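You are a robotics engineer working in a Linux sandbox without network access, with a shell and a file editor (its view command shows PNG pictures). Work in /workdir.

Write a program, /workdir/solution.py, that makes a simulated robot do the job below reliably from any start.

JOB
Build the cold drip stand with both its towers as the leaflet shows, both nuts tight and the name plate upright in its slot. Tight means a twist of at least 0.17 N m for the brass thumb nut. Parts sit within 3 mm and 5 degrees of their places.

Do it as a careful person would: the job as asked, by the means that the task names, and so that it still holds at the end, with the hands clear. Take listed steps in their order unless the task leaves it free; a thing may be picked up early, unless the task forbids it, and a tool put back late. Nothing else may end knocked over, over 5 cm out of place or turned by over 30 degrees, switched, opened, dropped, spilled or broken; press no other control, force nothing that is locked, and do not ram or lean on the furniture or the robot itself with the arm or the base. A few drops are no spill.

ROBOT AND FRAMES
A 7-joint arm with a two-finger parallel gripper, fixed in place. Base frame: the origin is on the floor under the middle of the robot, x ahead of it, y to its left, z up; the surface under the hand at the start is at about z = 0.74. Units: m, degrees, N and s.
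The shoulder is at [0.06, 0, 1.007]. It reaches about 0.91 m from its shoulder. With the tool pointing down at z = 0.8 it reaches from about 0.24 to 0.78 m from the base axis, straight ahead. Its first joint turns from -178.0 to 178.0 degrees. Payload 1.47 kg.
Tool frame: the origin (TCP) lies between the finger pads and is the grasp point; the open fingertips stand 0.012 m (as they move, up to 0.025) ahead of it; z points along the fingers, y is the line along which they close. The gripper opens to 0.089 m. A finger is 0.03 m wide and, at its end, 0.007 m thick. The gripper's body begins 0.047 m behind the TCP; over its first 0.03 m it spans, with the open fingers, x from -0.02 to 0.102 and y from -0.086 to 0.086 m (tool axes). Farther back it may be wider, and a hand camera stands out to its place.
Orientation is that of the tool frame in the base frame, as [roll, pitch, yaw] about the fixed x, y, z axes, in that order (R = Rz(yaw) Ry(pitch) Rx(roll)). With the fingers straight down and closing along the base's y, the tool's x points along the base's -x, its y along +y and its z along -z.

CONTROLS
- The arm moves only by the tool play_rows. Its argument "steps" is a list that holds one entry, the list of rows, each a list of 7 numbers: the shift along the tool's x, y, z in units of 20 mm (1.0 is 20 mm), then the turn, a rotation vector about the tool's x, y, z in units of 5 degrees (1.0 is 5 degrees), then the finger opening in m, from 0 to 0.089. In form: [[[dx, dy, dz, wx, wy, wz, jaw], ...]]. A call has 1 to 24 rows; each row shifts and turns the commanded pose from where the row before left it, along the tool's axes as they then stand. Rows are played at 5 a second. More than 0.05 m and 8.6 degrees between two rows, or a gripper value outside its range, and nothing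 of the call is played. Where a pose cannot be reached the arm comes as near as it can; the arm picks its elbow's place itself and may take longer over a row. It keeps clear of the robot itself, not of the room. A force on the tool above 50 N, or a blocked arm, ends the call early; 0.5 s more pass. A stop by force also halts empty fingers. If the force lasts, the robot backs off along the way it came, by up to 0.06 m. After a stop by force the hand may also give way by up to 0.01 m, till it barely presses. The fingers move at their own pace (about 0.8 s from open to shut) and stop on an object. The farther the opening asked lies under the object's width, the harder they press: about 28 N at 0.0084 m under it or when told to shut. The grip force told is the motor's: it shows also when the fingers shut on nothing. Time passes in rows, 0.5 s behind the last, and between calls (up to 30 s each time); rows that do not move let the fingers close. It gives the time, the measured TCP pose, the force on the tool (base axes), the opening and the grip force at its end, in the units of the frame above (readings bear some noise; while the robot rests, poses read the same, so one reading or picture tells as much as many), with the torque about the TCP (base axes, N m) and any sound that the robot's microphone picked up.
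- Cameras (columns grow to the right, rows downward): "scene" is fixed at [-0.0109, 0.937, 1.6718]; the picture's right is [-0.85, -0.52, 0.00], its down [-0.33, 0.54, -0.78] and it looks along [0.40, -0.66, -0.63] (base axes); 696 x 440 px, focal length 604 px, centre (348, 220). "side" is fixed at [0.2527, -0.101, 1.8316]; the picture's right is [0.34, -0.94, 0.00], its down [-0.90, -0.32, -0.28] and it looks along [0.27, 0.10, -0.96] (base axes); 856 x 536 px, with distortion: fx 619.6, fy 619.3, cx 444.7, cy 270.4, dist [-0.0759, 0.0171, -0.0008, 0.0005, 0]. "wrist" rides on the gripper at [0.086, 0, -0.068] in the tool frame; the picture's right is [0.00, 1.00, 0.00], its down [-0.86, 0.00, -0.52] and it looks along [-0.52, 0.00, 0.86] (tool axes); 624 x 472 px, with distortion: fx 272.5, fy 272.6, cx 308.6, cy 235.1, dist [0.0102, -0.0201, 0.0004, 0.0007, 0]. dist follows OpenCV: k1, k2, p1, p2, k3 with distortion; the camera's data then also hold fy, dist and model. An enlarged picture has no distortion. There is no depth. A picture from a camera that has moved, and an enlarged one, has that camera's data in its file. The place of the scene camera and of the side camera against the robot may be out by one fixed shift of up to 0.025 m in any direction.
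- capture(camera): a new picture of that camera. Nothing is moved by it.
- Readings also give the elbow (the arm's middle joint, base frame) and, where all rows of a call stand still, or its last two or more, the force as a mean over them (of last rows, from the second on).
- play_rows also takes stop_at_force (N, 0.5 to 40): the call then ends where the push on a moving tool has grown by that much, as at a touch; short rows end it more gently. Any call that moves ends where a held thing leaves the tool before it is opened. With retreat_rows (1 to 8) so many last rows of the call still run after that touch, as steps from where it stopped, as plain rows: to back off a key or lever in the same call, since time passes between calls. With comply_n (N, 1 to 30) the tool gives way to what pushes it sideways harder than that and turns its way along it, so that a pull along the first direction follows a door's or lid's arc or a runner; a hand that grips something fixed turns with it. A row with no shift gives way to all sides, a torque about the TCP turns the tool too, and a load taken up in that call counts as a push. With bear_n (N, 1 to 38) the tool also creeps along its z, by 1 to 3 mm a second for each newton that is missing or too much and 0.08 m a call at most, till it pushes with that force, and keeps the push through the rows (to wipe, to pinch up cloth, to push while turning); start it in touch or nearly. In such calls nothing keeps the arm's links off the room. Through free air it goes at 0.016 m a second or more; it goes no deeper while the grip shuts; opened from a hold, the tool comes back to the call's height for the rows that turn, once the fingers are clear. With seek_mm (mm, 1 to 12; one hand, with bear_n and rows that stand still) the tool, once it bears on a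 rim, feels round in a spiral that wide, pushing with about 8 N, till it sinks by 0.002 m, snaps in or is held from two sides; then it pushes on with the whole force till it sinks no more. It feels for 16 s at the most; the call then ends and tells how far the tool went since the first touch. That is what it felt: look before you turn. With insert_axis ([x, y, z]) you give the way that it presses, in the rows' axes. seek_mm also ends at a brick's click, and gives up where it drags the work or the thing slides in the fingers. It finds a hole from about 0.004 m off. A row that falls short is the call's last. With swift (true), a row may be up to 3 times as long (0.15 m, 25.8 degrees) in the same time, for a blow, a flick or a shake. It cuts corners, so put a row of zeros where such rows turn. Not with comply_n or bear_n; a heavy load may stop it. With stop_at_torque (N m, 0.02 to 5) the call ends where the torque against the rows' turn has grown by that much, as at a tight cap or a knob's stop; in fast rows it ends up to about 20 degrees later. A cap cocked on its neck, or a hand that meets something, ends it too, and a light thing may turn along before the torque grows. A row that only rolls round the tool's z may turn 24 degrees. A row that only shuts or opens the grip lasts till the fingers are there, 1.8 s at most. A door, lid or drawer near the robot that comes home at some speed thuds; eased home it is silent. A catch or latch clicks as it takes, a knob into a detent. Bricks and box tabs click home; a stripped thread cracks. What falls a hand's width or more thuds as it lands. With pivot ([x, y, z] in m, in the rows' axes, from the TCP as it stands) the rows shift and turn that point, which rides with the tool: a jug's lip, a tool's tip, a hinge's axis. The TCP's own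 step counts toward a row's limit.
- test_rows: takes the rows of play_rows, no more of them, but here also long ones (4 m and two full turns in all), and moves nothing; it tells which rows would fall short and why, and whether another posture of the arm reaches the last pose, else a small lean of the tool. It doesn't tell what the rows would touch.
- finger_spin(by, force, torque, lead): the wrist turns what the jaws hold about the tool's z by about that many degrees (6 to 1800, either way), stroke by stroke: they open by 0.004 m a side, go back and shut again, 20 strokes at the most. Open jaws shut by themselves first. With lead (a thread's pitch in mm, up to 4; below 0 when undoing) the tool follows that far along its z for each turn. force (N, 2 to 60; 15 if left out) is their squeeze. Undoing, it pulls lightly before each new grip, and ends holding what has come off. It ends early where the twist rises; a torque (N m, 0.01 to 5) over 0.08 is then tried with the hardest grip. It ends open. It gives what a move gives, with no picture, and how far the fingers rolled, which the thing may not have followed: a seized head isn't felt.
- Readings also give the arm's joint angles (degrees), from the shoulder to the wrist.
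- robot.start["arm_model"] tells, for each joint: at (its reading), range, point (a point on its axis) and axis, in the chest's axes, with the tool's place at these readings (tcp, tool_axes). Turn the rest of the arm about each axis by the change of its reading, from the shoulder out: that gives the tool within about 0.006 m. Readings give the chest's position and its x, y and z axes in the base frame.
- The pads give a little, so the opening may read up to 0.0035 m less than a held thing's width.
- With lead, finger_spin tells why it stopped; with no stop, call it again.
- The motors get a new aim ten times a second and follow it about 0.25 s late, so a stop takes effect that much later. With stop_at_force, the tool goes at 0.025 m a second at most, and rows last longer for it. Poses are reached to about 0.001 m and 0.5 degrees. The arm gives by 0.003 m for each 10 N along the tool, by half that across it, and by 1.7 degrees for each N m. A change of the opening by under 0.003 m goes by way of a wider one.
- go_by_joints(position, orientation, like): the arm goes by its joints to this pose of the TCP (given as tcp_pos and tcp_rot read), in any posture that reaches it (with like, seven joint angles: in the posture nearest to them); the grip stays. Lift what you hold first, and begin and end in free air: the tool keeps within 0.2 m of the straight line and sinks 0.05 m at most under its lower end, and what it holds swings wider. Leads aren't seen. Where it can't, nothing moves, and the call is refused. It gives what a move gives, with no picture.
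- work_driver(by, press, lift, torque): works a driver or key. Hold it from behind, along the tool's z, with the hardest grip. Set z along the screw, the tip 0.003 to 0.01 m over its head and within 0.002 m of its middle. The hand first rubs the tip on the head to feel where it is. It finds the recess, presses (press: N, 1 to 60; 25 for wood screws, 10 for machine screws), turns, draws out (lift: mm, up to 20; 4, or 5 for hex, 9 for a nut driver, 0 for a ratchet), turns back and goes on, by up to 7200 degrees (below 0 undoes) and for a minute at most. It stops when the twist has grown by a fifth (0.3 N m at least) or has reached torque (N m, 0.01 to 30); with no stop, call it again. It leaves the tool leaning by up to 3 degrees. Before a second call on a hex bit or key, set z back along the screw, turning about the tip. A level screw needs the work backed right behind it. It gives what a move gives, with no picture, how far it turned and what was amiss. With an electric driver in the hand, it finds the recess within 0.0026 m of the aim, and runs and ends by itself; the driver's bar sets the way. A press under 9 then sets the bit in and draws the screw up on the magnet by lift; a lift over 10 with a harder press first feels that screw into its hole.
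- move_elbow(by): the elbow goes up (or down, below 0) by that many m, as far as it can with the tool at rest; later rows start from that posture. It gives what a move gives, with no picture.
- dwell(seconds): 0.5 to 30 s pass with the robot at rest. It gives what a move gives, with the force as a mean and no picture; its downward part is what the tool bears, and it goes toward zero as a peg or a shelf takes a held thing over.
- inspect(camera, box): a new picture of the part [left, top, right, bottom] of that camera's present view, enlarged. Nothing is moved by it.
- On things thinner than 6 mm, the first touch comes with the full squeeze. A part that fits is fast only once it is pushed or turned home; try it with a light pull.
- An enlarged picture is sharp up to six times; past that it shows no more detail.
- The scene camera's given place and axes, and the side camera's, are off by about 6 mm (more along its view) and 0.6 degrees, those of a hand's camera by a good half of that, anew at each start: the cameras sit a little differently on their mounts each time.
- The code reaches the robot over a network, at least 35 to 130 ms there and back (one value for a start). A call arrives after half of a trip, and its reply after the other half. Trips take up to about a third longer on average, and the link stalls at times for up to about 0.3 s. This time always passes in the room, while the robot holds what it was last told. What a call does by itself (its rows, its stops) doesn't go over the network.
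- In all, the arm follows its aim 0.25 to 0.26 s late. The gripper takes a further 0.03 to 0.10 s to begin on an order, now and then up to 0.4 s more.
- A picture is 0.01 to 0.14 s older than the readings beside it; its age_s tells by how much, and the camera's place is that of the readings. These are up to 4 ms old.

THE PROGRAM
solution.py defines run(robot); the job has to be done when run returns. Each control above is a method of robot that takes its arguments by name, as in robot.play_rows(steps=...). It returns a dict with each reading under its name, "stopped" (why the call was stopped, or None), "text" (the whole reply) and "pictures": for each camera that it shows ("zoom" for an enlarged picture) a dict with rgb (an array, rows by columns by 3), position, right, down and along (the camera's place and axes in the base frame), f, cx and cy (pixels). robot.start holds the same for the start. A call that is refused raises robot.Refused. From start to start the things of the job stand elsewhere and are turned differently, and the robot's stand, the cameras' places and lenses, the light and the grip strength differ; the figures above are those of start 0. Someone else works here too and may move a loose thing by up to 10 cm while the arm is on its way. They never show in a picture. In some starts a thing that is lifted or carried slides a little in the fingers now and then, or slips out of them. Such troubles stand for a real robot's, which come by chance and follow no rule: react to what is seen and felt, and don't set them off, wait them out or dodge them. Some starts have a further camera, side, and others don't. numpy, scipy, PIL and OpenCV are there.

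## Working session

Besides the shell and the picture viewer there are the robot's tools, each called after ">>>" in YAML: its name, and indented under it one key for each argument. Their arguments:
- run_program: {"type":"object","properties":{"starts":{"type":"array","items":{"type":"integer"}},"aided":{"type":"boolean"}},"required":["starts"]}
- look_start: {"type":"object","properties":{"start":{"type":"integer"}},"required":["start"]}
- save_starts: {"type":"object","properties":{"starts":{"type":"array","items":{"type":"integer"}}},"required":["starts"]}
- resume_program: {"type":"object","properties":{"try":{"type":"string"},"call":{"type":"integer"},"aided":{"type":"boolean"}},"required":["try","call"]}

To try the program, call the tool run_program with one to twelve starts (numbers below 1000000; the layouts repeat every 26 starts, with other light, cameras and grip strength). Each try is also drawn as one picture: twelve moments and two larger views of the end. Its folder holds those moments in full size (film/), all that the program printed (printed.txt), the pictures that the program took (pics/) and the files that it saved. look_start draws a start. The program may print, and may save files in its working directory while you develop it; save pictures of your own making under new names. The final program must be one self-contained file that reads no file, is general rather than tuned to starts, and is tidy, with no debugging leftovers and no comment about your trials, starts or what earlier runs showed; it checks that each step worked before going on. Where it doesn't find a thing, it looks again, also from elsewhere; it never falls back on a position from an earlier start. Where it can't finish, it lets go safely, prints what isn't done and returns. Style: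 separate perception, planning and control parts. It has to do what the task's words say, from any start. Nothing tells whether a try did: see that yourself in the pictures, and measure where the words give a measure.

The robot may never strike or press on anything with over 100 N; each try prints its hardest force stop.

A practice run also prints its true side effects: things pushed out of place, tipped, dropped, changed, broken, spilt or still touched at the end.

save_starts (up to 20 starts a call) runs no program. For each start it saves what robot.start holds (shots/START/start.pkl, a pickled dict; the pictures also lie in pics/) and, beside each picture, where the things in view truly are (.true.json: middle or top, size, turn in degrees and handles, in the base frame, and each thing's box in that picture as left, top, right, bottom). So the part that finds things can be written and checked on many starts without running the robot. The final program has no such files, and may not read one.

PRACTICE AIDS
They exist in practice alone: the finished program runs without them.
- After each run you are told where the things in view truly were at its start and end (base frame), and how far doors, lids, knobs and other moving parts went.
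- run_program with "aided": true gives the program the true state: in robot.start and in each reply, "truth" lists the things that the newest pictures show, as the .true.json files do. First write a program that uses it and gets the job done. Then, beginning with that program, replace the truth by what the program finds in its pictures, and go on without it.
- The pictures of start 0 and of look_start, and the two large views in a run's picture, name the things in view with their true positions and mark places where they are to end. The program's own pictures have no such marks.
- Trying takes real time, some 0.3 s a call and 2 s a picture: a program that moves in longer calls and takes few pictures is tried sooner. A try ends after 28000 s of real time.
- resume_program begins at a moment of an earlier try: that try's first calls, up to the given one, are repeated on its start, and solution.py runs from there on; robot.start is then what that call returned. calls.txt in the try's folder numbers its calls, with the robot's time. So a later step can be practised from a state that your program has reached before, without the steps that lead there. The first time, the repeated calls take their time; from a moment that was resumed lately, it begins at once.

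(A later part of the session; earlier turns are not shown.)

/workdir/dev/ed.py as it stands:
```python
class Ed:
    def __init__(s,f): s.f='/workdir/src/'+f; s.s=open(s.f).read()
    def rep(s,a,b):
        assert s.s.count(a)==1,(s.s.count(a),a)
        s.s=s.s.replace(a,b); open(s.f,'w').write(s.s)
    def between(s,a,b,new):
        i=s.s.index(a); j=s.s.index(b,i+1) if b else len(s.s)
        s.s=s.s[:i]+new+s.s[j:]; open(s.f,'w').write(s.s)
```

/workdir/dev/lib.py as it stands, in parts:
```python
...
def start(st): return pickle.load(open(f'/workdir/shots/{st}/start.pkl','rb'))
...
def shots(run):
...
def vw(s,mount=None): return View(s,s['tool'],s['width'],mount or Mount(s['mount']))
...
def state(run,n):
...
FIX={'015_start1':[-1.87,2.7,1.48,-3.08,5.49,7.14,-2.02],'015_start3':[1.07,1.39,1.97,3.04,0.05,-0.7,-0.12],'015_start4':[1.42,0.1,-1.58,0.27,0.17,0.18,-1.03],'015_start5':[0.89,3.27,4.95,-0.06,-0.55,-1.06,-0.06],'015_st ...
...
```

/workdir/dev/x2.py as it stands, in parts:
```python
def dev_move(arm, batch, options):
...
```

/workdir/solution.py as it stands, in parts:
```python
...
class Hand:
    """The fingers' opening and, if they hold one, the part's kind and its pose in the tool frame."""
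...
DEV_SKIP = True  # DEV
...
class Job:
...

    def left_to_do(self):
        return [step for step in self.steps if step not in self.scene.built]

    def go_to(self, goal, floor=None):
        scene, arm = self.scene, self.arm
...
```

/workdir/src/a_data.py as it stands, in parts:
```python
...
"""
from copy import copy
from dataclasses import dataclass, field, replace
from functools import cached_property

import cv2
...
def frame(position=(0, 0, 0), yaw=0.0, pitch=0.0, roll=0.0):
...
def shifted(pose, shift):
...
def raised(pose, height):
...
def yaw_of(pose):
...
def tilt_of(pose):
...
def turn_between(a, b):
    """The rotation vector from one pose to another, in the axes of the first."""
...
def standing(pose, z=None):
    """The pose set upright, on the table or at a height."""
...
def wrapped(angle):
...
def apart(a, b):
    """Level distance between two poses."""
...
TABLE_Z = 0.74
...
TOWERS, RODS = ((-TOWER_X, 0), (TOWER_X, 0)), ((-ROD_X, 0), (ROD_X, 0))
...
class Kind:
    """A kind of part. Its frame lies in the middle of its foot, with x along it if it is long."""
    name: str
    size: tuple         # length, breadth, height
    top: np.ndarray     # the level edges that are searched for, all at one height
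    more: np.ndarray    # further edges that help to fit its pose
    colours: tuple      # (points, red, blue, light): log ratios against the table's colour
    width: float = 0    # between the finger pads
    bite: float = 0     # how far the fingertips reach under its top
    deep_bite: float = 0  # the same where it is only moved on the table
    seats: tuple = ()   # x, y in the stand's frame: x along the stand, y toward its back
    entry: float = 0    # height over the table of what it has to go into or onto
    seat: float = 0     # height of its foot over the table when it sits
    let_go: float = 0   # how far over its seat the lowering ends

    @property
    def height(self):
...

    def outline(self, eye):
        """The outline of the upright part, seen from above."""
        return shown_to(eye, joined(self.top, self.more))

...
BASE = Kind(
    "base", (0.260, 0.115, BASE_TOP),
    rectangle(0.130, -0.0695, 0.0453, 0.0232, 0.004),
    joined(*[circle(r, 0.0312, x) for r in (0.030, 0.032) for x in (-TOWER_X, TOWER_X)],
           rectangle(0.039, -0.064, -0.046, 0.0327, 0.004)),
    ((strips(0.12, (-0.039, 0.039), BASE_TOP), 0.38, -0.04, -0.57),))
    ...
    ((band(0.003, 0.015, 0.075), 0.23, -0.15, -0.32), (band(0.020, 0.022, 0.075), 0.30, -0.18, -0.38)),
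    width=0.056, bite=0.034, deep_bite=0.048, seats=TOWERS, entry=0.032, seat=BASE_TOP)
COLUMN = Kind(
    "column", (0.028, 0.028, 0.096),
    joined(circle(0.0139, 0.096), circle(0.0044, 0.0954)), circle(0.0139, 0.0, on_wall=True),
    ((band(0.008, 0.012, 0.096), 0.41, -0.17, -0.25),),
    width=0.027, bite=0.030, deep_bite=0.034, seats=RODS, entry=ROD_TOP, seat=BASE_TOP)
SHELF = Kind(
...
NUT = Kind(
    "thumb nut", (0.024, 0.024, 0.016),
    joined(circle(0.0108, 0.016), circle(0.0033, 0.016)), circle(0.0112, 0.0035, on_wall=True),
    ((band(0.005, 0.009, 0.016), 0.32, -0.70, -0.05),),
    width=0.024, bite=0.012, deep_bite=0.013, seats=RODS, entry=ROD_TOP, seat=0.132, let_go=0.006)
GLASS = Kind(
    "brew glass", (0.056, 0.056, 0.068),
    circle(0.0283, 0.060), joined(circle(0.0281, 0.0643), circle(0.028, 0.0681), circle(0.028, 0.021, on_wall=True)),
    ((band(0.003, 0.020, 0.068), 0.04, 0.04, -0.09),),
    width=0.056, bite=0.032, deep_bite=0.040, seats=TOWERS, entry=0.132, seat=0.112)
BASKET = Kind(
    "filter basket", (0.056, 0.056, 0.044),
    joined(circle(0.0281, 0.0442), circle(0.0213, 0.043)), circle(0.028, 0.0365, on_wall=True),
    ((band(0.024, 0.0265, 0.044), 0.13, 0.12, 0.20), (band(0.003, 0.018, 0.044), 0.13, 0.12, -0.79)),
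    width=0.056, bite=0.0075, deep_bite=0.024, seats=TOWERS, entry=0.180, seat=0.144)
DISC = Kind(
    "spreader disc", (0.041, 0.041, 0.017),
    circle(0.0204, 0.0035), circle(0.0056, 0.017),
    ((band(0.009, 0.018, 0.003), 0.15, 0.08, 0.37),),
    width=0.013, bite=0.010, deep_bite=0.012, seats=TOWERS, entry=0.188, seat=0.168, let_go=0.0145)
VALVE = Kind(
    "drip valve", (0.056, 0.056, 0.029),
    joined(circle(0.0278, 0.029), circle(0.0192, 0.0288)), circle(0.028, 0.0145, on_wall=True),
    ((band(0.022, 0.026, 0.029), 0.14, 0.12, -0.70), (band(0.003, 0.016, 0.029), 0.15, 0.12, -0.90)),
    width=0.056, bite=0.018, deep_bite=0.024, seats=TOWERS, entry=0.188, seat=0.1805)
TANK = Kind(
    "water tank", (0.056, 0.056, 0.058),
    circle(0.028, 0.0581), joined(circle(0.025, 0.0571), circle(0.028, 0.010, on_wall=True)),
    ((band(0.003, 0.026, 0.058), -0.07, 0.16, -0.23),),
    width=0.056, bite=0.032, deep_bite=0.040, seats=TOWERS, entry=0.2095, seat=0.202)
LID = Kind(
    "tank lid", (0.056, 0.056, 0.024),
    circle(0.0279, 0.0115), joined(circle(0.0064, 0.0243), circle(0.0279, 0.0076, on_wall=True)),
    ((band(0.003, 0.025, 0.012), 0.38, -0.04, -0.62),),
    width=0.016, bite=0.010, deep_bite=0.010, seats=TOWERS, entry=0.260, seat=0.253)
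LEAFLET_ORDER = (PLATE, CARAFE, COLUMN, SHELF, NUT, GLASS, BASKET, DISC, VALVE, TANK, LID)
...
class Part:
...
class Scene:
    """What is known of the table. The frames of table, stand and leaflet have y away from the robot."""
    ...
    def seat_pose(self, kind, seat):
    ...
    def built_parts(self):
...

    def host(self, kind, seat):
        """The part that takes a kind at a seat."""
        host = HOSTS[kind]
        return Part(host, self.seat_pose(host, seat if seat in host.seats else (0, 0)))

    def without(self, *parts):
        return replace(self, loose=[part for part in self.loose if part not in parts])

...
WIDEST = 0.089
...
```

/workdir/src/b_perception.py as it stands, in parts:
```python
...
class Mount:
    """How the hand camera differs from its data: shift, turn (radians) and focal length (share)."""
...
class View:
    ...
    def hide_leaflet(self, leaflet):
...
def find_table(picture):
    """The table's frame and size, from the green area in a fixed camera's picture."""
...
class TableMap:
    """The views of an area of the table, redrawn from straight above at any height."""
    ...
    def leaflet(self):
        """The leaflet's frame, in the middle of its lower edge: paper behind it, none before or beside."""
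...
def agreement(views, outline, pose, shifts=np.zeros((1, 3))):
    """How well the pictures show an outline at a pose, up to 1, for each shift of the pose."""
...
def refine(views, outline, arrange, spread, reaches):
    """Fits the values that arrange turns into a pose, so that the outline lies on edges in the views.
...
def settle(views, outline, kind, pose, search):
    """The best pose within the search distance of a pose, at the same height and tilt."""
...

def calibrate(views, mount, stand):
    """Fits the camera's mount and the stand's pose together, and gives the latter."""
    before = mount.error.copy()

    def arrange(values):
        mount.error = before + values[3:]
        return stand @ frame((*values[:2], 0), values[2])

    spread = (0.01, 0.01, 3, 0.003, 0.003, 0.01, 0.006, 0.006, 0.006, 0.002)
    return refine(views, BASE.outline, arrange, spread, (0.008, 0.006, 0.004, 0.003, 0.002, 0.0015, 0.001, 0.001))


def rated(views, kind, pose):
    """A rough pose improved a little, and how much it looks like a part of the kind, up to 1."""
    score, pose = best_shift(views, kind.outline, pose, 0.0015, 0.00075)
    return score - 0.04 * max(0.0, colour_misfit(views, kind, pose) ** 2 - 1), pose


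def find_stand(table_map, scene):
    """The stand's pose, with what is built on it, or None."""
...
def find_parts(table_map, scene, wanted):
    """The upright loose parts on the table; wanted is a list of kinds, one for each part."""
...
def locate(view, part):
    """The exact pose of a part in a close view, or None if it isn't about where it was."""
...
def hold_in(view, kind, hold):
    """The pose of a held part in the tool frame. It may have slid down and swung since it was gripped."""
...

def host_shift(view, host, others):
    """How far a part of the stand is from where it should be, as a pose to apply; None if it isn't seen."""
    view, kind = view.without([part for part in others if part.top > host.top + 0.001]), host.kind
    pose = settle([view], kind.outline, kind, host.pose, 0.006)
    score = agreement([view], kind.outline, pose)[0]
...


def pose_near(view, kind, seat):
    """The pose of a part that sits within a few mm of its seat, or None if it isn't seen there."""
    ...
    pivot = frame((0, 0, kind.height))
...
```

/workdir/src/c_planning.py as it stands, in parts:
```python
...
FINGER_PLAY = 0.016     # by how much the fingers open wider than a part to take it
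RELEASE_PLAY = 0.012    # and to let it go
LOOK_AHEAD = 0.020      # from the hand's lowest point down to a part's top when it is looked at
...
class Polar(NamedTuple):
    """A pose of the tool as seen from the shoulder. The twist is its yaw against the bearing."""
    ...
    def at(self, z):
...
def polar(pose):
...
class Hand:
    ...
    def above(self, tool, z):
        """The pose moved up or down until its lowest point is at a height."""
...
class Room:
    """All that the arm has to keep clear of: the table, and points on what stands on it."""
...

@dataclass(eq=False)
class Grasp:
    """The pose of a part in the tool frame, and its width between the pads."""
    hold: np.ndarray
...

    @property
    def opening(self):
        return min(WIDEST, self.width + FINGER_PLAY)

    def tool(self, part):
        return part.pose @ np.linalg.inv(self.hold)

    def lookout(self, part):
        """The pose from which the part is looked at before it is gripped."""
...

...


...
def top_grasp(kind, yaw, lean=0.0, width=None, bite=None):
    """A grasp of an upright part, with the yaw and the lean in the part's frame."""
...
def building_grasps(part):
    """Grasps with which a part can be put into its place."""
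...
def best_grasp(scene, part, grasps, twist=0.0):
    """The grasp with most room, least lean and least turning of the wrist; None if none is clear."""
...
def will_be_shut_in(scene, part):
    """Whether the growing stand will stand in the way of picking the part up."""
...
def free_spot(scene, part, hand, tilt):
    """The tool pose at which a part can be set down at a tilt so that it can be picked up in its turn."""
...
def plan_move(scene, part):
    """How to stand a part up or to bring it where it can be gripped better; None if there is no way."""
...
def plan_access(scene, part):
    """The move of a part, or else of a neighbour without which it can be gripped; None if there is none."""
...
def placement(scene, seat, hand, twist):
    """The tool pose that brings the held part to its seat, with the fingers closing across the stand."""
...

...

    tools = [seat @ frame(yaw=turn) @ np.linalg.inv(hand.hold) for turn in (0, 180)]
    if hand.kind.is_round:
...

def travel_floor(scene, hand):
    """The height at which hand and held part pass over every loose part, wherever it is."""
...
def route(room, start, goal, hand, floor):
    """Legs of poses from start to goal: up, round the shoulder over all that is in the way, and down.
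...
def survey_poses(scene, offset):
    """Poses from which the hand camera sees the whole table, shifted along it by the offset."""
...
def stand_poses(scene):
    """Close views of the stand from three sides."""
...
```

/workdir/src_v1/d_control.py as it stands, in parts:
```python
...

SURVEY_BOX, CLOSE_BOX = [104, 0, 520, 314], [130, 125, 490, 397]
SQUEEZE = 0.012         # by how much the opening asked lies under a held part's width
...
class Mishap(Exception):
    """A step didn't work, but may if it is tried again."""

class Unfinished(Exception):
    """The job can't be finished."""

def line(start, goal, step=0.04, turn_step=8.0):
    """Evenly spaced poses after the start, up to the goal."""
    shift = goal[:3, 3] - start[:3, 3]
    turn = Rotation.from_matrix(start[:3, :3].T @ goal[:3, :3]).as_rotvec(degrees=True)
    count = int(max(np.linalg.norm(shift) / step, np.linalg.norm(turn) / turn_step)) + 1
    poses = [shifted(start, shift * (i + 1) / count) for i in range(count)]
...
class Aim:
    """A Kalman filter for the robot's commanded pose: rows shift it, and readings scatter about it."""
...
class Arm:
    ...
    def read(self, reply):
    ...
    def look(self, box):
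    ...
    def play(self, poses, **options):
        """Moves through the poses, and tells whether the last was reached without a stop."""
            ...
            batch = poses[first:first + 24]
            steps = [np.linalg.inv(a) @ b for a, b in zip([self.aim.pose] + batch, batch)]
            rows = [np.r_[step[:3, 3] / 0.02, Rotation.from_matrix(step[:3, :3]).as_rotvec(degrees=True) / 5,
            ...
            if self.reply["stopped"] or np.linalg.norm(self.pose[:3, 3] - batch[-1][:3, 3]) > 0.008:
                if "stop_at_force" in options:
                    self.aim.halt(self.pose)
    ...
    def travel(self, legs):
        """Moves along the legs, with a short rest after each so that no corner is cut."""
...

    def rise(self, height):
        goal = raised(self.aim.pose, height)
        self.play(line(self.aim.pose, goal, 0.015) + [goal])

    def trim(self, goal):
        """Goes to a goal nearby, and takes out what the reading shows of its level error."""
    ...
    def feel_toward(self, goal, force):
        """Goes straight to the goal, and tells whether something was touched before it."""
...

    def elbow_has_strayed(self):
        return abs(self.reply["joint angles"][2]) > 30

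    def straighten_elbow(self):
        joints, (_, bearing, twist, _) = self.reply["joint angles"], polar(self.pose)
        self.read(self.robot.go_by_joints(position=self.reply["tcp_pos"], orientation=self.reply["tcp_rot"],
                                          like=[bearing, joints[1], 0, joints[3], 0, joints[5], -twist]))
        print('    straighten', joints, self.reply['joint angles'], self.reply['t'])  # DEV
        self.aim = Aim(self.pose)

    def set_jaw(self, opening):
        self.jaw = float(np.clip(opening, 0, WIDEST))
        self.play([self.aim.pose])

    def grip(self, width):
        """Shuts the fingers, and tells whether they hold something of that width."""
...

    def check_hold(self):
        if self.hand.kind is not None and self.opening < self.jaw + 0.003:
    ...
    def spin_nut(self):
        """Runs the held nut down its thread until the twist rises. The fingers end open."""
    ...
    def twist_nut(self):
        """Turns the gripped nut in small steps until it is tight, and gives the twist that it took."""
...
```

```bash
cd /workdir; python3 - <<'E'
exec(open('/workdir/dev/ed.py').read())
e=Ed('c_planning.py')
e.between('''    tools = [seat @ frame(yaw=turn) @ np.linalg.inv(hand.hold) for turn in (0, 180)]''','''def travel_floor''','''    tool = np.linalg.inv(hand.hold)
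    return min((seat @ frame(yaw=turn - yaw_of(tool)) @ tool for turn in (0, 180)), key=cost)


''')
e=Ed('a_data.py')
e.rep('''from functools import cached_property
''','''from functools import cache, cached_property
from typing import NamedTuple
''')
e.rep('''from copy import copy
''','''from collections import Counter
from copy import copy
''')
e.rep('''    def without(self, *parts):''','''    def left_to_do(self):
        return [(kind, seat) for kind in LEAFLET_ORDER for seat in kind.seats if (kind, seat) not in self.built]

    def without(self, *parts):''')
e.between('''    def host(self, kind, seat):''','''    def left_to_do''','')
e.between('HOSTS = ','\n\n@dataclass(eq=False)','')
e.rep('''    width: float = 0    # between the finger pads
''','''    profile: tuple = ()  # radius and height of each corner of a round part's wall, from the foot up
    width: float = 0    # between the finger pads
''')
e.rep('''    def outline(self, eye):''','''    @property
    def waist(self):
        """The heights between which it is widest."""
        widest = [z for radius, z in self.profile if radius > self.size[0] / 2 - 0.001] or [0.010, self.height]
        margin = min(0.006, (widest[-1] - widest[0]) / 2)
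        return widest[0] + margin, widest[-1] - margin

    def outline(self, eye):''')
for a,p in (('width=0.056, bite=0.034','((0.028, 0), (0.028, 0.060), (0.023, 0.068), (0.023, 0.075))'),
            ('width=0.027, bite=0.030','((0.014, 0), (0.014, 0.096))'),
            ('width=0.024, bite=0.012','((0.0117, 0), (0.0117, 0.016))'),
            ('width=0.056, bite=0.032, deep_bite=0.040, seats=TOWERS, entry=0.132','((0.020, 0), (0.020, 0.020), (0.028, 0.020), (0.028, 0.068))'),
            ('width=0.056, bite=0.0075','((0.024, 0), (0.024, 0.036), (0.028, 0.036), (0.028, 0.044))'),
            ('width=0.013','((0.0204, 0), (0.0204, 0.0035), (0.006, 0.0035), (0.006, 0.017))'),
            ('width=0.056, bite=0.018','((0.0205, 0), (0.0205, 0.0075), (0.028, 0.0075), (0.028, 0.029))'),
            ('width=0.056, bite=0.032, deep_bite=0.040, seats=TOWERS, entry=0.2095','((0.0185, 0), (0.0185, 0.0075), (0.028, 0.0075), (0.028, 0.058))'),
            ('width=0.016','((0.0245, 0), (0.0245, 0.007), (0.028, 0.007), (0.028, 0.0115), (0.007, 0.0115), (0.007, 0.024))')):
    e.rep('    '+a,'    '+p+',\n    '+a)
e=Ed('b_perception.py')
e.between('def host_shift','def pose_near','')
e=Ed('d_control.py')
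e.rep('''SURVEY_BOX, CLOSE_BOX = [104, 0, 520, 314], [130, 125, 490, 397]''','''SURVEY_BOX, CLOSE_BOX, WIDE_BOX = [104, 0, 520, 314], [130, 125, 490, 397], [52, 40, 572, 433]''')
e.rep('''    turn = Rotation.from_matrix(start[:3, :3].T @ goal[:3, :3]).as_rotvec(degrees=True)
    count''','''    turn = turn_between(start, goal)
    count''')
e.rep('''    shift = goal[:3, 3] - start[:3, 3]
    turn = turn_between(start, goal)
''','''    shift, turn = goal[:3, 3] - start[:3, 3], turn_between(start, goal)
''')
e.between('''            steps = [np.linalg.inv(a) @ b''','''                if "stop_at_force" in options''','''            rows = [np.r_[(np.linalg.inv(a) @ b)[:3, 3] / 0.02, turn_between(a, b) / 5, self.jaw].tolist()
                    for a, b in zip([self.aim.pose] + batch, batch)]
            self.read(self.robot.play_rows(steps=[rows], **options))
            dev_move(self, batch, options)  # DEV
            if (self.reply["stopped"] or np.linalg.norm(self.pose[:3, 3] - batch[-1][:3, 3]) > 0.008
                    or np.linalg.norm(turn_between(self.pose, batch[-1])) > 4):
''')
e.rep('''    def rise(self, height):
        goal = raised(self.aim.pose, height)
        self.play(line(self.aim.pose, goal, 0.015) + [goal])
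''','''    def rise(self, height, step=0.015):
        goal = raised(self.aim.pose, height)
        self.play(line(self.aim.pose, goal, step) + [goal])
''')
e.rep('''    def elbow_has_strayed''','''    def seek(self):
        """Bears down on a rim and feels round until the held part sinks."""
        self.play([self.aim.pose] * 3, bear_n=8, seek_mm=4)
        self.aim = Aim(self.pose)

    def elbow_has_strayed''')
e.between('''    def straighten_elbow''','''    def set_jaw''','''    def straighten_elbow(self):
        joints, way = self.reply["joint angles"], polar(self.pose)
        with suppress(self.robot.Refused):
            self.read(self.robot.go_by_joints(position=self.reply["tcp_pos"], orientation=self.reply["tcp_rot"],
                                              like=[way.bearing, joints[1], 0, joints[3], 0, joints[5], -way.twist]))
            print('    straighten', joints, self.reply['joint angles'], self.reply['t'])  # DEV
            self.aim = Aim(self.pose)

''')
e.rep('''    def check_hold(self):''','''    def held(self):
        return Part(self.hand.kind, self.pose @ self.hand.hold)

    def check_hold(self):''')
e=Ed('a_data.py')
e.rep('''from copy import copy
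''','''from contextlib import suppress
from copy import copy
''')
E
cat > src/e_job.py <<'E'


# ======================================================================================
# The job
# ======================================================================================

SURVEY_OFFSETS = (0.0, 0.10, -0.10)
TOWER_KINDS = (GLASS, BASKET, DISC, VALVE, TANK, LID)
HOVER = 0.022           # from a held part's foot down to what it goes into, while it is looked at
SEATED = 0.0025         # how far over its seat a part may come to rest
TIGHT = 0.17
MISHAPS_PER_STEP = 6


class Job:
    def __init__(self, robot):
        self.arm = Arm(robot)
        self.scene = Scene(*find_table(robot.start["pictures"]["scene"]))
        self.off_centre = {}    # for each tower, how far its topmost part sits from its axis

    # ---- Moving

    def go_to(self, goal, floor=None):
        arm = self.arm
        if arm.hand.kind is None and arm.elbow_has_strayed():
            way = polar(arm.pose)
            self.follow_route(Polar(np.clip(way.distance, 0.4, 0.5), way.bearing, way.twist).at(TABLE_Z + 0.40), floor)
            arm.straighten_elbow()
        self.follow_route(goal, floor)

    def follow_route(self, goal, floor):
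        scene, arm = self.scene, self.arm
        if scene.stand is None:
            legs = route(None, arm.aim.pose, goal, arm.hand, TABLE_Z + 0.32)
        else:
            legs = route(Room(scene), arm.aim.pose, goal, arm.hand, floor or travel_floor(scene, arm.hand))
        if legs is None:
            raise Mishap("there is no clear way for the arm")
        arm.travel(legs)

    # ---- Looking round

    def views_from(self, poses, box):
        self.arm.release(WIDEST)
        views = []
        for pose in poses:
            self.go_to(pose, TABLE_Z + 0.17)
            views.append(self.arm.look(box))
        return views

    def map_of(self, views):
        for view in views:
            view.hide_leaflet(self.scene.leaflet)
        return TableMap(views, self.scene.table, self.scene.table_size)

    def measure_stand(self, survey):
        """Finds the stand's exact pose from close by, and while it is bare calibrates the camera on it."""
        scene = self.scene
        views = survey + self.views_from(stand_poses(scene), SURVEY_BOX)
        scene.stand = fit_stand(views, scene, None if scene.built else self.arm.mount)
        print('stand', scene.stand[:2, 3] * 1000, yaw_of(scene.stand), 'mount', self.arm.mount.error * 1000)  # DEV

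    def take_stock(self):
        """Finds leaflet, stand and loose parts, with further rounds of views while anything is missing."""
        scene, views, stand = self.scene, [], None
        for offset in SURVEY_OFFSETS:
            views += self.views_from(survey_poses(scene, offset), SURVEY_BOX)
            if scene.leaflet is None:
                scene.leaflet = TableMap(views, scene.table, scene.table_size).leaflet()
            if stand is None:
                stand = None if scene.leaflet is None else find_stand(self.map_of(views), scene)
                if stand is None:
                    continue
                scene.stand = stand
                scene.stand = fit_stand(views, scene, None if scene.built else self.arm.mount)
                self.measure_stand(views)
            wanted = [kind for kind, _ in scene.left_to_do()]
            scene.loose = find_parts(self.map_of(views), scene, wanted)
            print('stock', len(scene.loose), 'of', len(wanted), [(p.kind.name, (p.pose[:2, 3] * 1000).round().tolist()) for p in scene.loose])  # DEV
            if len(scene.loose) == len(wanted):
                return
            break  # DEV
        if stand is None:
            raise Mishap("the stand's base wasn't found")

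    # ---- Picking and setting down

    def pick(self, part, grasp):
        """Looks at a part from close by, grips it and lifts it."""
        arm, name = self.arm, part.kind.name
        arm.jaw = arm.hand.opening = grasp.opening
        self.go_to(grasp.lookout(part))
        pose = locate(arm.look(CLOSE_BOX), part)
        if pose is None:
            raise Mishap(f"the {name} isn't where it was")
        part.pose = pose
        tool = grasp.tool(part)
        arm.play(line(arm.aim.pose, raised(grasp.lookout(part), 0.006 - LOOK_AHEAD), 0.01))
        if arm.feel_toward(tool, 6) and arm.pose[2, 3] > tool[2, 3] + 0.002:
            raise Mishap(f"the fingers met something beside the {name}")
        if not arm.grip(grasp.width):
            raise Mishap(f"the fingers didn't get hold of the {name}")
        self.scene.loose.remove(part)
        arm.hand = grasp.taken(part, arm.pose)
        arm.rise(grasp.lookout(part)[2, 3] - tool[2, 3])
        arm.check_hold()

    def set_down(self, release):
        """Lowers the held part onto the table by touch and lets it go."""
        arm = self.arm
        self.go_to(raised(release, 0.025))
        arm.feel_toward(raised(release, -0.004), 4)
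        arm.check_hold()
        part = arm.held()
        part.pose = part.pose if part.has_fallen else standing(part.pose)
        arm.release(arm.hand.opening + FINGER_PLAY)
        self.scene.loose.append(part)
        arm.rise(arm.hand.above(arm.pose, part.top + LOOK_AHEAD)[2, 3] - arm.pose[2, 3])

    def make(self, move):
        print('  move', move.part.kind.name, (move.part.pose[:3, 3] * 1000).round(), 'tilt %.0f' % tilt_of(move.part.pose), np.array(polar(move.grasp.tool(move.part))), '->', np.array(polar(move.release)))  # DEV
        self.pick(move.part, move.grasp)
        self.set_down(move.release)

    def clear_the_way(self):
        """Moves the parts that the growing stand would shut in."""
        for part in list(self.scene.loose):
            move = plan_move(self.scene, part) if will_be_shut_in(self.scene, part) else None
            if move is not None:
                self.make(move)

    def fetch(self, kind, seat):
        """Picks a part of the kind from above, after standing it up or moving it or a neighbour if need be."""
        scene = self.scene
        for _ in range(6):
            parts = sorted((part for part in scene.loose if part.kind is kind), key=lambda part: apart(part.pose, seat))
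            if not parts:
                raise Mishap(f"no {kind.name} was found")
            for part in parts:
                grasp = best_grasp(scene, part, building_grasps(part), polar(self.arm.pose).twist)
                if grasp is not None:
                    return self.pick(part, grasp)
            move = next(filter(None, (plan_access(scene, part) for part in parts)), None)
            if move is None:
                break
            self.make(move)
        raise Mishap(f"the {kind.name} can't be reached")

    def empty_hand(self):
        """Sets a held part down on a free spot, or takes the empty fingers off what they touch."""
        arm = self.arm
        if arm.hand.kind is not None:
            part = arm.held()
            release = free_spot(self.scene, part, arm.hand, 0.0)
            if release is None:
                raise Mishap(f"there is no free spot for the {part.kind.name}")
            self.set_down(release)
        elif arm.pose[2, 3] < TABLE_Z + 0.30:
            arm.release(arm.opening + RELEASE_PLAY)
            arm.rise(0.05, 0.005)

    # ---- Building

    def insert(self, seat):
        """Lowers the held part by touch until it sits, a nut on its thread and a disc over its ledge."""
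        arm, kind = self.arm, self.arm.hand.kind
        rest = raised(self.scene.seat_pose(kind, seat), kind.let_go)
        if kind in TOWER_KINDS[1:]:
            rest = shifted(rest, self.off_centre.get(seat, np.zeros(3)))
        entry = kind.entry - kind.seat - kind.let_go
        for _ in range(3):
            self.go_to(raised(placement(self.scene, rest, arm.hand, polar(arm.pose).twist), entry + HOVER))
            arm.hand.hold = hold_in(arm.look(CLOSE_BOX), kind, arm.hand.hold)
            arm.trim(raised(placement(self.scene, rest, arm.hand, polar(arm.pose).twist), entry + 0.003))
            short = self.lower(rest)
            if SEATED < short < entry + SEATED:
                arm.seek()
                short = self.lower(rest)
            if short < SEATED and (kind is DISC or short > -SEATED):
                return
            arm.rise(entry + HOVER - short, 0.003)
        raise Mishap(f"the {kind.name} doesn't go into its place")

    def lower(self, rest):
        """Lowers the held part as long as it gives way, and tells how far it stays over the rest pose."""
        arm, kind = self.arm, self.arm.hand.kind
        short = arm.held().pose[2, 3] - rest[2, 3]
        while True:
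            beyond = 0 if kind is DISC else 0.004
            arm.feel_toward(raised(arm.aim.pose, -short - beyond), 10 if kind is COLUMN else 5)
            arm.check_hold()
            before, short = short, arm.held().pose[2, 3] - rest[2, 3]
            print('    short %.1f' % (short * 1000), ((arm.held().pose - rest)[:2, 3] * 1000).round(1))  # DEV
            if short < SEATED or before - short < 0.007:
                return short

    def tighten(self, seat):
        arm, nut = self.arm, Part(NUT, self.scene.seat_pose(NUT, seat))
        if DEV_SKIP: return arm.release(NUT.width + RELEASE_PLAY)  # DEV
        arm.spin_nut()
        tool = top_grasp(NUT, polar(nut.pose).bearing + 30 - yaw_of(nut.pose)).tool(nut)
        for _ in range(3):
            arm.play(line(arm.aim.pose, raised(tool, 0.003), 0.01))
            arm.feel_toward(tool, 6)
            taken = arm.twist_nut() if arm.grip(NUT.width) else 0.0
            arm.release(NUT.width + RELEASE_PLAY)
            if taken > TIGHT + 0.02:
                return
        raise Mishap("the thumb nut doesn't get tight")

    def press_disc(self, seat):
        """Presses the disc flat onto its ledge with the shut fingers, and checks its height."""
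        arm, disc = self.arm, Part(DISC, self.scene.seat_pose(DISC, seat))
        arm.rise(0.015)
        arm.set_jaw(0)
        tool = arm.hand.above(arm.aim.pose, disc.top)
        for force in (4, 8):
            arm.feel_toward(raised(tool, -0.004), force)
            print('    disc %.1f' % ((arm.pose - tool)[2, 3] * 1000))  # DEV
            if abs(arm.pose[2, 3] - tool[2, 3]) < SEATED:
                return
        raise Mishap("the spreader disc doesn't lie flat")

    def check_seat(self, kind, seat):
        """Looks at a part that was just put in its place, and at the stand."""
        arm, scene = self.arm, self.scene
        arm.rise(arm.hand.above(arm.pose, Part(kind, scene.seat_pose(kind, seat)).top + LOOK_AHEAD)[2, 3] - arm.pose[2, 3])
        close, wide = arm.look(CLOSE_BOX), arm.look(WIDE_BOX)
        stand_shift(wide, replace(scene, built=scene.built + [(kind, seat)]))  # DEV
        pose = scene.seat_pose(kind, seat)
        found = pose_near(close, kind, pose)
        if found is not None and kind in TOWER_KINDS and kind is not DISC:
            self.off_centre[seat] = (found - pose)[:3, 3] * (1, 1, 0)

    def install(self, kind, seat):
        self.fetch(kind, self.scene.seat_pose(kind, seat))
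        self.insert(seat)
        if kind is NUT:
            self.tighten(seat)
        else:
            self.arm.release(kind.width + RELEASE_PLAY)
        if kind is DISC:
            self.press_disc(seat)
        self.check_seat(kind, seat)
        self.scene.built.append((kind, seat))

    def build(self):
        """Works through the leaflet, and after each mishap takes stock anew."""
        scene, mishaps = self.scene, Counter()
        while scene.left_to_do():
            try:
                self.empty_hand()
                self.take_stock()
                self.clear_the_way()
                while scene.left_to_do():
                    self.install(*scene.left_to_do()[0])
            except Mishap as mishap:
                step = scene.left_to_do()[0]
                mishaps[step] += 1
                if mishaps[step] == MISHAPS_PER_STEP:
                    raise
                print(f"Looking again: {mishap}.")
                dev_mishap(self, step, mishap)  # DEV

    def withdraw(self):
        self.empty_hand()
        self.go_to(Polar(0.33, polar(self.scene.table).bearing).at(TABLE_Z + 0.38))


def run(robot):
    job = Job(robot)
    for stage in (job.build, job.withdraw):
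        try:
            stage()
        except (Mishap, robot.Refused) as reason:
            print(f"Stopped: {reason}.")
    left = job.scene.left_to_do()
    print("Not done: " + ", ".join(kind.name for kind, _ in left) if left else "The stand is built.")
    print('\n' * 1000)  # DEV
E
python3 - <<'E'
exec(open('/workdir/dev/ed.py').read())
e=Ed('d_control.py')
e.between('class Unfinished','def line','')
e.rep('''        self.jaw = float(np.clip(opening, 0, WIDEST))
        self.play([self.aim.pose])
''','''        self.jaw = float(np.clip(opening, 0, WIDEST))
        self.play([self.aim.pose])
''')
e=Ed('b_perception.py')
e.between('def calibrate(','def rated(','''def fit_stand(views, scene, mount=None):
    """The stand's pose, fitted to the views; a mount that is given is fitted with it."""
    before = None if mount is None else mount.error.copy()

    def arrange(values):
        if mount is not None:
            mount.error = before + values[3:]
        return scene.stand @ frame((*values[:2], 0), values[2])

    spread = (0.01, 0.01, 3) + (() if mount is None else (0.003, 0.003, 0.01, 0.006, 0.006, 0.006, 0.002))
    return refine([view.without(scene.built_parts()) for view in views], BASE.outline, arrange, spread,
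                  (0.008, 0.006, 0.004, 0.003, 0.002, 0.0015, 0.001, 0.001))


def stand_shift(view, scene):
    view = view.without(scene.built_parts())
    pose = settle([view], BASE.outline, BASE, scene.stand, 0.004)
    print('    standcheck', ((np.linalg.inv(scene.stand) @ pose)[:2, 3] * 1000).round(1), 'yaw %.2f score %.2f %.2f' % (turn_between(scene.stand, pose)[2], agreement([view], BASE.outline, scene.stand)[0], agreement([view], BASE.outline, pose)[0]))  # DEV


''')
E
```

```text
(no output)
```

```bash
cd /workdir; python3 - <<'E'
exec(open('/workdir/dev/ed.py').read())
e=Ed('e_job.py')
e.rep('''                self.empty_hand()
                self.take_stock()''','''                if mishaps:
                    self.empty_hand()
                self.take_stock()''')
e.rep('''        elif arm.pose[2, 3] < TABLE_Z + 0.30:
''','''        else:
''')
e.rep('''            if short < SEATED and (kind is DISC or short > -SEATED):
''','''            if short < SEATED and (kind is DISC or arm.reply["stopped"]):
''')
e.rep('''        short = arm.held().pose[2, 3] - rest[2, 3]
        while True:
            beyond = 0 if kind is DISC else 0.004
            arm.feel_toward(raised(arm.aim.pose, -short - beyond), 10 if kind is COLUMN else 5)
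''','''        beyond, force = {DISC: (0.0, 3), COLUMN: (0.005, 10)}.get(kind, (0.005, 5))
        short = arm.held().pose[2, 3] - rest[2, 3]
        while True:
            arm.feel_toward(raised(arm.aim.pose, -short - beyond), force)
''')
E
cat > dev/hooks.py <<'E'

import pickle, time, sys
np.set_printoptions(suppress=True, precision=2, linewidth=200)
DEV_CALLS, DEV_STATE, DEV_SKIP = [0], None, True
def dev_shot(arm, picture):
    DEV_CALLS[0] += 1
    d = dict({k: v for k, v in picture.items() if k != 'rgb'}, tool=arm.pose, width=arm.opening, t=arm.reply['t'], mount=arm.mount.error.copy(),
             tag=sys._getframe(2).f_code.co_name, kind=arm.hand.kind and arm.hand.kind.name, hold=arm.hand.hold, truth=arm.reply.get('truth'),
             png=cv2.imencode('.png', picture['rgb'][..., ::-1])[1])
    with open('shots.pk', 'ab') as f: pickle.dump(d, f)
    print('   shot', DEV_CALLS[0] - 1)
def dev_move(arm, batch, options):
    r = arm.reply
    print('   %-11s t%.0f n%d' % (sys._getframe(2).f_code.co_name, r['t'], len(batch)), (arm.pose[:3, 3] * 1000).round(1), 'err', ((arm.pose[:3, 3] - batch[-1][:3, 3]) * 1000).round(1),
          'F', r['ft_force'], 'w %.1f/%.0f' % (r['gripper_width'] * 1000, r['grip_force']), 'J3 %.0f J7 %.0f' % (r['joint angles'][2], r['joint angles'][6]), (r['stopped'] or '')[:70], r.get('sound') or '')
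def dev_save(job, name):
    s = job.scene
    pickle.dump(dict(table=s.table, size=s.table_size, stand=s.stand, leaflet=s.leaflet, loose=[(p.kind.name, p.pose) for p in s.loose], built=[(k.name, q) for k, q in s.built], off=job.off_centre,
                     mount=job.arm.mount.error, aim=job.arm.aim.pose, jaw=job.arm.jaw, t=job.arm.reply['t'], tool=job.arm.pose, hand=(job.arm.hand.opening, job.arm.hand.kind and job.arm.hand.kind.name, job.arm.hand.hold)),
                open('state_%s.pkl' % name, 'wb'))
DEV_MISHAPS = []
def dev_mishap(job, step, mishap):
    DEV_MISHAPS.append(step); dev_save(job, 'm%d' % len(DEV_MISHAPS))
    print('!! mishap m%d t %.1f' % (len(DEV_MISHAPS), job.arm.reply['t']))
    if DEV_SKIP and str(mishap).startswith('no '):
        print('SKIPPED', step[0].name); job.scene.built.append(step)
def _wrap():
    install, stock, clear, init = Job.install, Job.take_stock, Job.clear_the_way, Job.__init__
    def _install(job, kind, seat):
        n = len(job.scene.built)
        print('== step', n, kind.name, 't', job.arm.reply['t'], 'cpu %.0f' % time.process_time()); dev_save(job, n)
        install(job, kind, seat)
    def _init(job, robot):
        if DEV_STATE is None: return init(job, robot)
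        d = pickle.loads(DEV_STATE); K = {k.name: k for k in LEAFLET_ORDER}; K[None] = None
        job.arm = Arm(robot); job.off_centre = d.get('off', {})
        job.scene = Scene(d['table'], d['size'], d['stand'], d['leaflet'], [Part(K[n], p) for n, p in d['loose']], [(K[n], q) for n, q in d['built']])
        o, k, h = d.get('hand', (d['jaw'], None, None))
        job.arm.mount.error = d['mount']; job.arm.aim = Aim(d['aim']); job.arm.jaw = d['jaw']; job.arm.hand = Hand(o, K[k], h)
        job.skip = DEV_RESUME
    def _stock(job):
        if getattr(job, 'skip', None) == 'step': return
        if getattr(job, 'skip', None) == 'mishap': job.skip = None; job.empty_hand()
        stock(job)
    def _clear(job):
        if getattr(job, 'skip', None) == 'step': job.skip = None; return
        clear(job)
    Job.install, Job.take_stock, Job.clear_the_way, Job.__init__ = _install, _stock, _clear, _init
_wrap()
E
cat > build.py <<'E'
"""build.py | build.py dev [state=FILE] [extra=FILE] [spin=1]"""
import sys,glob,re
text=''.join(open(f).read() for f in sorted(glob.glob('/workdir/src/[a-e]_*.py')))
opt=dict(a.split('=') for a in sys.argv[2:])
if len(sys.argv)>1 and sys.argv[1]=='dev':
    text+=open('/workdir/dev/hooks.py').read()
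    if 'state' in opt:
        text+='DEV_STATE = %r\nDEV_RESUME = %r\n'%(open(opt['state'],'rb').read(),'mishap' if 'state_m' in opt['state'] else 'step')
    if 'spin' in opt: text+='DEV_SKIP = False\n'
    if 'extra' in opt: text+=open(opt['extra']).read()
else:
    text=''.join(l for l in text.splitlines(True) if not l.rstrip().endswith('# DEV'))
compile(text,'solution.py','exec')
open('/workdir/solution.py','w').write(text)
E
python3 build.py dev && cat dev/p6.py | head -60
```

```text
exec(open('/workdir/dev/lib.py').read())
scs=pickle.load(open('dev/scenes.pkl','rb')); K={k.name:k for k in LEAFLET_ORDER}
for st in range(6):
    table,size,stand,L,parts=scs[st]
    sc=Scene(table,size,stand,L,[Part(K[n],p) for n,p in parts]); t0=time.time()
    print('start',st,'stand',polar(stand)[:2],yaw_of(stand),'leaflet in stand',(np.linalg.inv(stand)@L)[:2,3])
    shut=[p for p in sc.loose if will_be_shut_in(sc,p)]
    print('  shut in',[(p.kind.name,(np.linalg.inv(stand)@p.pose)[:2,3].round(2)) for p in shut],'t %.1f'%(time.time()-t0))
    for k in LEAFLET_ORDER:
        for seat in k.seats:
            t0=time.time()
            p=[p for p in sc.loose if p.kind is k][0]
            g=best_grasp(sc,p,upright_grasps(p))
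            if g is None:
                g=best_grasp(sc,p,leaning_grasps(p))
                spot=free_spot(sc,p,g) if g else None
                print('  ',k.name,'r %.2f'%polar(p.pose)[0],(np.linalg.inv(stand)@p.pose)[:2,3],g and (round(wrapped(g.yaw-polar(p.pose)[1])),g.lean),'spot',spot is not None and polar(spot),'t %.1f'%(time.time()-t0), 'blocker', g is None and blocker_of(sc,p))
            elif time.time()-t0>1: print('   slow',k.name,time.time()-t0)
            sc.loose.remove(p); sc.built.append((k,seat))
```

```bash
cd /workdir; cat > dev/p11.py <<'E'
exec(open('/workdir/dev/lib.py').read())
rng=np.random.default_rng(0)
for run in ['015_start1','015_start3','015_start5','015_start7']:
    sc=state(run,0); t0=time.time()
    shut=[p for p in sc.loose if will_be_shut_in(sc,p)]
    print(run,'shut in',[(p.kind.name,(np.linalg.inv(sc.stand)@p.pose)[:2,3].round(2)) for p in shut],'t %.1f'%(time.time()-t0))
    for p in shut:
        m=plan_move(sc,p); p.pose=standing(m.release@m.grasp.hold)
    cur=Polar(.5,0).at(1.1)
    for k,seat in sc.left_to_do():
        t0=time.time(); p=[p for p in sc.loose if p.kind is k][0]
        g=best_grasp(sc,p,building_grasps(p))
        if g is None:
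            m=plan_access(sc,p)
            print('  ',k.name,'r %.2f'%polar(p.pose)[0],m and (np.array(polar(m.grasp.tool(m.part))),np.array(polar(m.release))),'t %.1f'%(time.time()-t0))
            m.part.pose=standing(m.release@m.grasp.hold); g=best_grasp(sc,p,building_grasps(p))
        legs=route(Room(sc),cur,g.lookout(p),Hand(g.opening),travel_floor(sc,Hand(.089)))
        sc.loose.remove(p); hand=g.taken(p,g.tool(p)); cur=raised(placement(sc,sc.seat_pose(k,seat),hand,0),k.entry-k.seat+HOVER)
        legs2=route(Room(sc),g.lookout(p),cur,hand,travel_floor(sc,hand)); assert legs and legs2
        if run=='015_start1': print('    ',k.name,np.array(polar(cur)),'yaw rel %.1f'%wrapped(yaw_of(cur)-yaw_of(sc.stand)),'top z %.3f'%max(q[2,3] for q in legs2[1]),'t %.1f'%(time.time()-t0))
        sc.built.append((k,seat))
E
python3 dev/p11.py
cat > dev/p12.py <<'E'
exec(open('/workdir/dev/lib.py').read())
for run in FIX:
    S=shots(run); sc=state(run,0); m=Mount(); V=[vw(s,m) for s in S[:8]]; C=[vw(s,m) for s in S[8:11]]; t0=time.time()
    for v in V: v.hide_leaflet(sc.leaflet)
    old=sc.stand; sc.stand=find_stand(TableMap(V,sc.table,sc.table_size),sc)
    sc.stand=fit_stand(V,sc,m); sc.stand=fit_stand(V+C,sc,m)
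    print(run,(np.linalg.inv(old)@sc.stand)[:2,3]*1000,m.error*1000,FIX[run],time.time()-t0)
    sc.loose=find_parts(TableMap(V,sc.table,sc.table_size),sc,[k for k,_ in sc.left_to_do()]); print(len(sc.loose),time.time()-t0)
E
python3 dev/p12.py
```

```text
015_start1 shut in [('tank lid', array([-0.18,  0.12]))] t 4.5
     name plate [ 0.41  9.9  80.16  0.   -0.  ] yaw rel 0.0 top z 0.894 t 0.1
   carafe r 0.71 (array([ 0.71, 54.88,  0.  , 10.  , -0.  ]), array([ 0.68, 55.51,  0.  , 10.  , -0.  ])) t 0.5
     carafe [   0.47   13.92 -103.85    0.     -0.  ] yaw rel -180.0 top z 0.979 t 1.0
     carafe [ 0.46  3.42 86.65  0.   -0.  ] yaw rel 0.0 top z 0.919 t 0.4
     column [ 0.49 21.31 68.76  0.   -0.  ] yaw rel 0.0 top z 1.000 t 0.4
     column [  0.46  -4.71 -85.22  -0.    -0.  ] yaw rel -180.0 top z 1.000 t 0.3
     shelf [ 0.46  8.74 81.32  0.   -0.  ] yaw rel 0.0 top z 0.932 t 0.3
     thumb nut [ 0.49 21.31 68.76  0.   -0.  ] yaw rel 0.0 top z 0.938 t 0.7
     thumb nut [  0.46  -4.71 -85.22   0.    -0.  ] yaw rel -180.0 top z 0.938 t 0.6
     brew glass [ 0.47 13.92 76.15 -0.   -0.  ] yaw rel 0.0 top z 0.952 t 0.4
     brew glass [ 0.46  3.42 86.65  0.   -0.  ] yaw rel 0.0 top z 1.002 t 0.7
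     filter basket [ 0.47 13.92 76.15 -0.   -0.  ] yaw rel 0.0 top z 1.000 t 0.5
     filter basket [ 0.46  3.42 86.65 -0.   -0.  ] yaw rel 0.0 top z 1.000 t 0.6
     spreader disc [ 0.47 13.92 76.15  0.   -0.  ] yaw rel 0.0 top z 0.982 t 0.5
     spreader disc [ 0.46  3.42 86.65  0.   -0.  ] yaw rel 0.0 top z 0.982 t 0.6
     drip valve [ 0.47 13.92 76.15 -0.   -0.  ] yaw rel 0.0 top z 0.983 t 0.8
     drip valve [ 0.46  3.42 86.65  0.   -0.  ] yaw rel 0.0 top z 1.003 t 1.1
   water tank r 0.81 (array([ 0.8 , 37.88,  0.  , 30.  , -0.  ]), array([ 0.67, 36.35,  0.  , 30.  , -0.  ])) t 0.7
     water tank [ 0.47 13.92 76.15  0.   -0.  ] yaw rel 0.0 top z 1.019 t 1.5
     water tank [ 0.46  3.42 86.65  0.   -0.  ] yaw rel 0.0 top z 1.019 t 0.7
     tank lid [ 0.47 13.92 76.15  0.   -0.  ] yaw rel 0.0 top z 1.061 t 1.0
     tank lid [ 0.46  3.42 86.65 -0.   -0.  ] yaw rel 0.0 top z 1.061 t 0.9
015_start3 shut in [('brew glass', array([0.34, 0.23]))] t 4.6
   thumb nut r 0.75 (array([ 0.75, 16.77, 30.05, 10.  , -0.  ]), array([ 0.55, 13.63, 30.12, 10.  , -0.  ])) t 1.2
   tank lid r 0.78 (array([ 0.78, 67.92,  0.  , 20.  , -0.  ]), array([ 0.67, 66.78,  0.  , 20.  , -0.  ])) t 0.7
015_start5 shut in [('water tank', array([-0.16,  0.14]))] t 5.2
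   name plate r 0.74 (array([  0.74,  31.3 , -52.1 ,  10.  ,  -0.  ]), array([  0.62,   5.71, -52.11,  10.  ,  -0.  ])) t 0.1
   carafe r 0.77 (array([ 0.77, 23.88,  0.  , 20.  , -0.  ]), array([ 0.63,  6.84,  0.  , 20.  , -0.  ])) t 0.8
   brew glass r 0.74 (array([ 0.74,  6.15,  0.  , 10.  , -0.  ]), array([ 0.68,  7.62,  0.  , 10.  , -0.  ])) t 0.5
   drip valve r 0.73 (array([ 0.73, 67.74,  0.  , 10.  , -0.  ]), array([ 0.67, 66.58,  0.  , 10.  , -0.  ])) t 0.6
   tank lid r 0.72 (array([ 0.72, -2.68,  0.  , 10.  , -0.  ]), array([ 0.67, -1.89,  0.  , 10.  , -0.  ])) t 0.3
015_start7 shut in [] t 3.4
   column r 0.73 (array([ 0.73, 14.3 ,  0.  , 10.  , -0.  ]), array([ 0.67,  8.63,  0.  , 10.  , -0.  ])) t 0.5
   filter basket r 0.80 (array([ 0.8, 80.6,  0. , 30. , -0. ]), array([ 0.61, 93.06,  0.  , 30.  , -0.  ])) t 0.5
   water tank r 0.81 (array([ 0.81, 26.2 ,  0.  , 30.  , -0.  ]), array([ 0.68, 24.57,  0.  , 30.  , -0.  ])) t 0.4
   tank lid r 0.72 (array([ 0.72, 87.92,  0.  , 10.  , -0.  ]), array([ 0.67, 88.15,  0.  , 10.  , -0.  ])) t 0.4
    stand scores [np.float64(0.88), np.float64(0.26), np.float64(0.25), np.float64(0.88), np.float64(0.63), np.float64(0.17)]
015_start1 [-0.01 -0.  ] [-1.82  2.6   1.61 -3.47  5.3   7.03 -2.65] [-1.87, 2.7, 1.48, -3.08, 5.49, 7.14, -2.02] 11.995907545089722
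20 29.63491177558899
    stand scores [np.float64(0.9), np.float64(0.3), np.float64(0.3), np.float64(0.9), np.float64(0.48), np.float64(0.19)]
015_start3 [-0.  0.] [ 1.07  1.4   1.99  3.02  0.04 -0.72 -0.19] [1.07, 1.39, 1.97, 3.04, 0.05, -0.7, -0.12] 10.111745595932007
20 27.08617067337036
    stand scores [np.float64(0.92), np.float64(0.31), np.float64(0.3), np.float64(0.92), np.float64(0.61), np.float64(0.18)]
015_start4 [0.01 0.  ] [ 1.42  0.05 -1.5   0.1   0.17  0.16 -1.36] [1.42, 0.1, -1.58, 0.27, 0.17, 0.18, -1.03] 11.23426604270935
20 33.91790413856506
    stand scores [np.float64(0.89), np.float64(0.3), np.float64(0.3), np.float64(0.89), np.float64(0.2), np.float64(0.46)]
015_start5 [0.01 0.01] [ 0.9   3.24  5.   -0.16 -0.55 -1.07 -0.3 ] [0.89, 3.27, 4.95, -0.06, -0.55, -1.06, -0.06] 16.247835874557495
20 37.33944821357727
    stand scores [np.float64(0.26), np.float64(0.85), np.float64(0.85), np.float64(0.26), np.float64(0.54), np.float64(0.18)]
015_start6 [0.   0.01] [-0.9   0.98  4.61  4.79  1.    1.8   0.73] [-0.9, 0.97, 4.65, 4.71, 1.01, 1.79, 0.53] 10.457865476608276
20 29.25341033935547
    stand scores [np.float64(0.91), np.float64(0.33), np.float64(0.27), np.float64(0.91), np.float64(0.2), np.float64(0.63)]
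015_start7 [-0.01  0.  ] [ 2.83 -2.75 -4.11 -1.6   0.21  2.96  0.03] [2.83, -2.68, -4.19, -1.37, 0.22, 2.98, 0.45] 11.425413131713867
20 27.84514355659485
```

```bash
cd /workdir
python3 build.py dev spin=1
```

```text
(no output)
```

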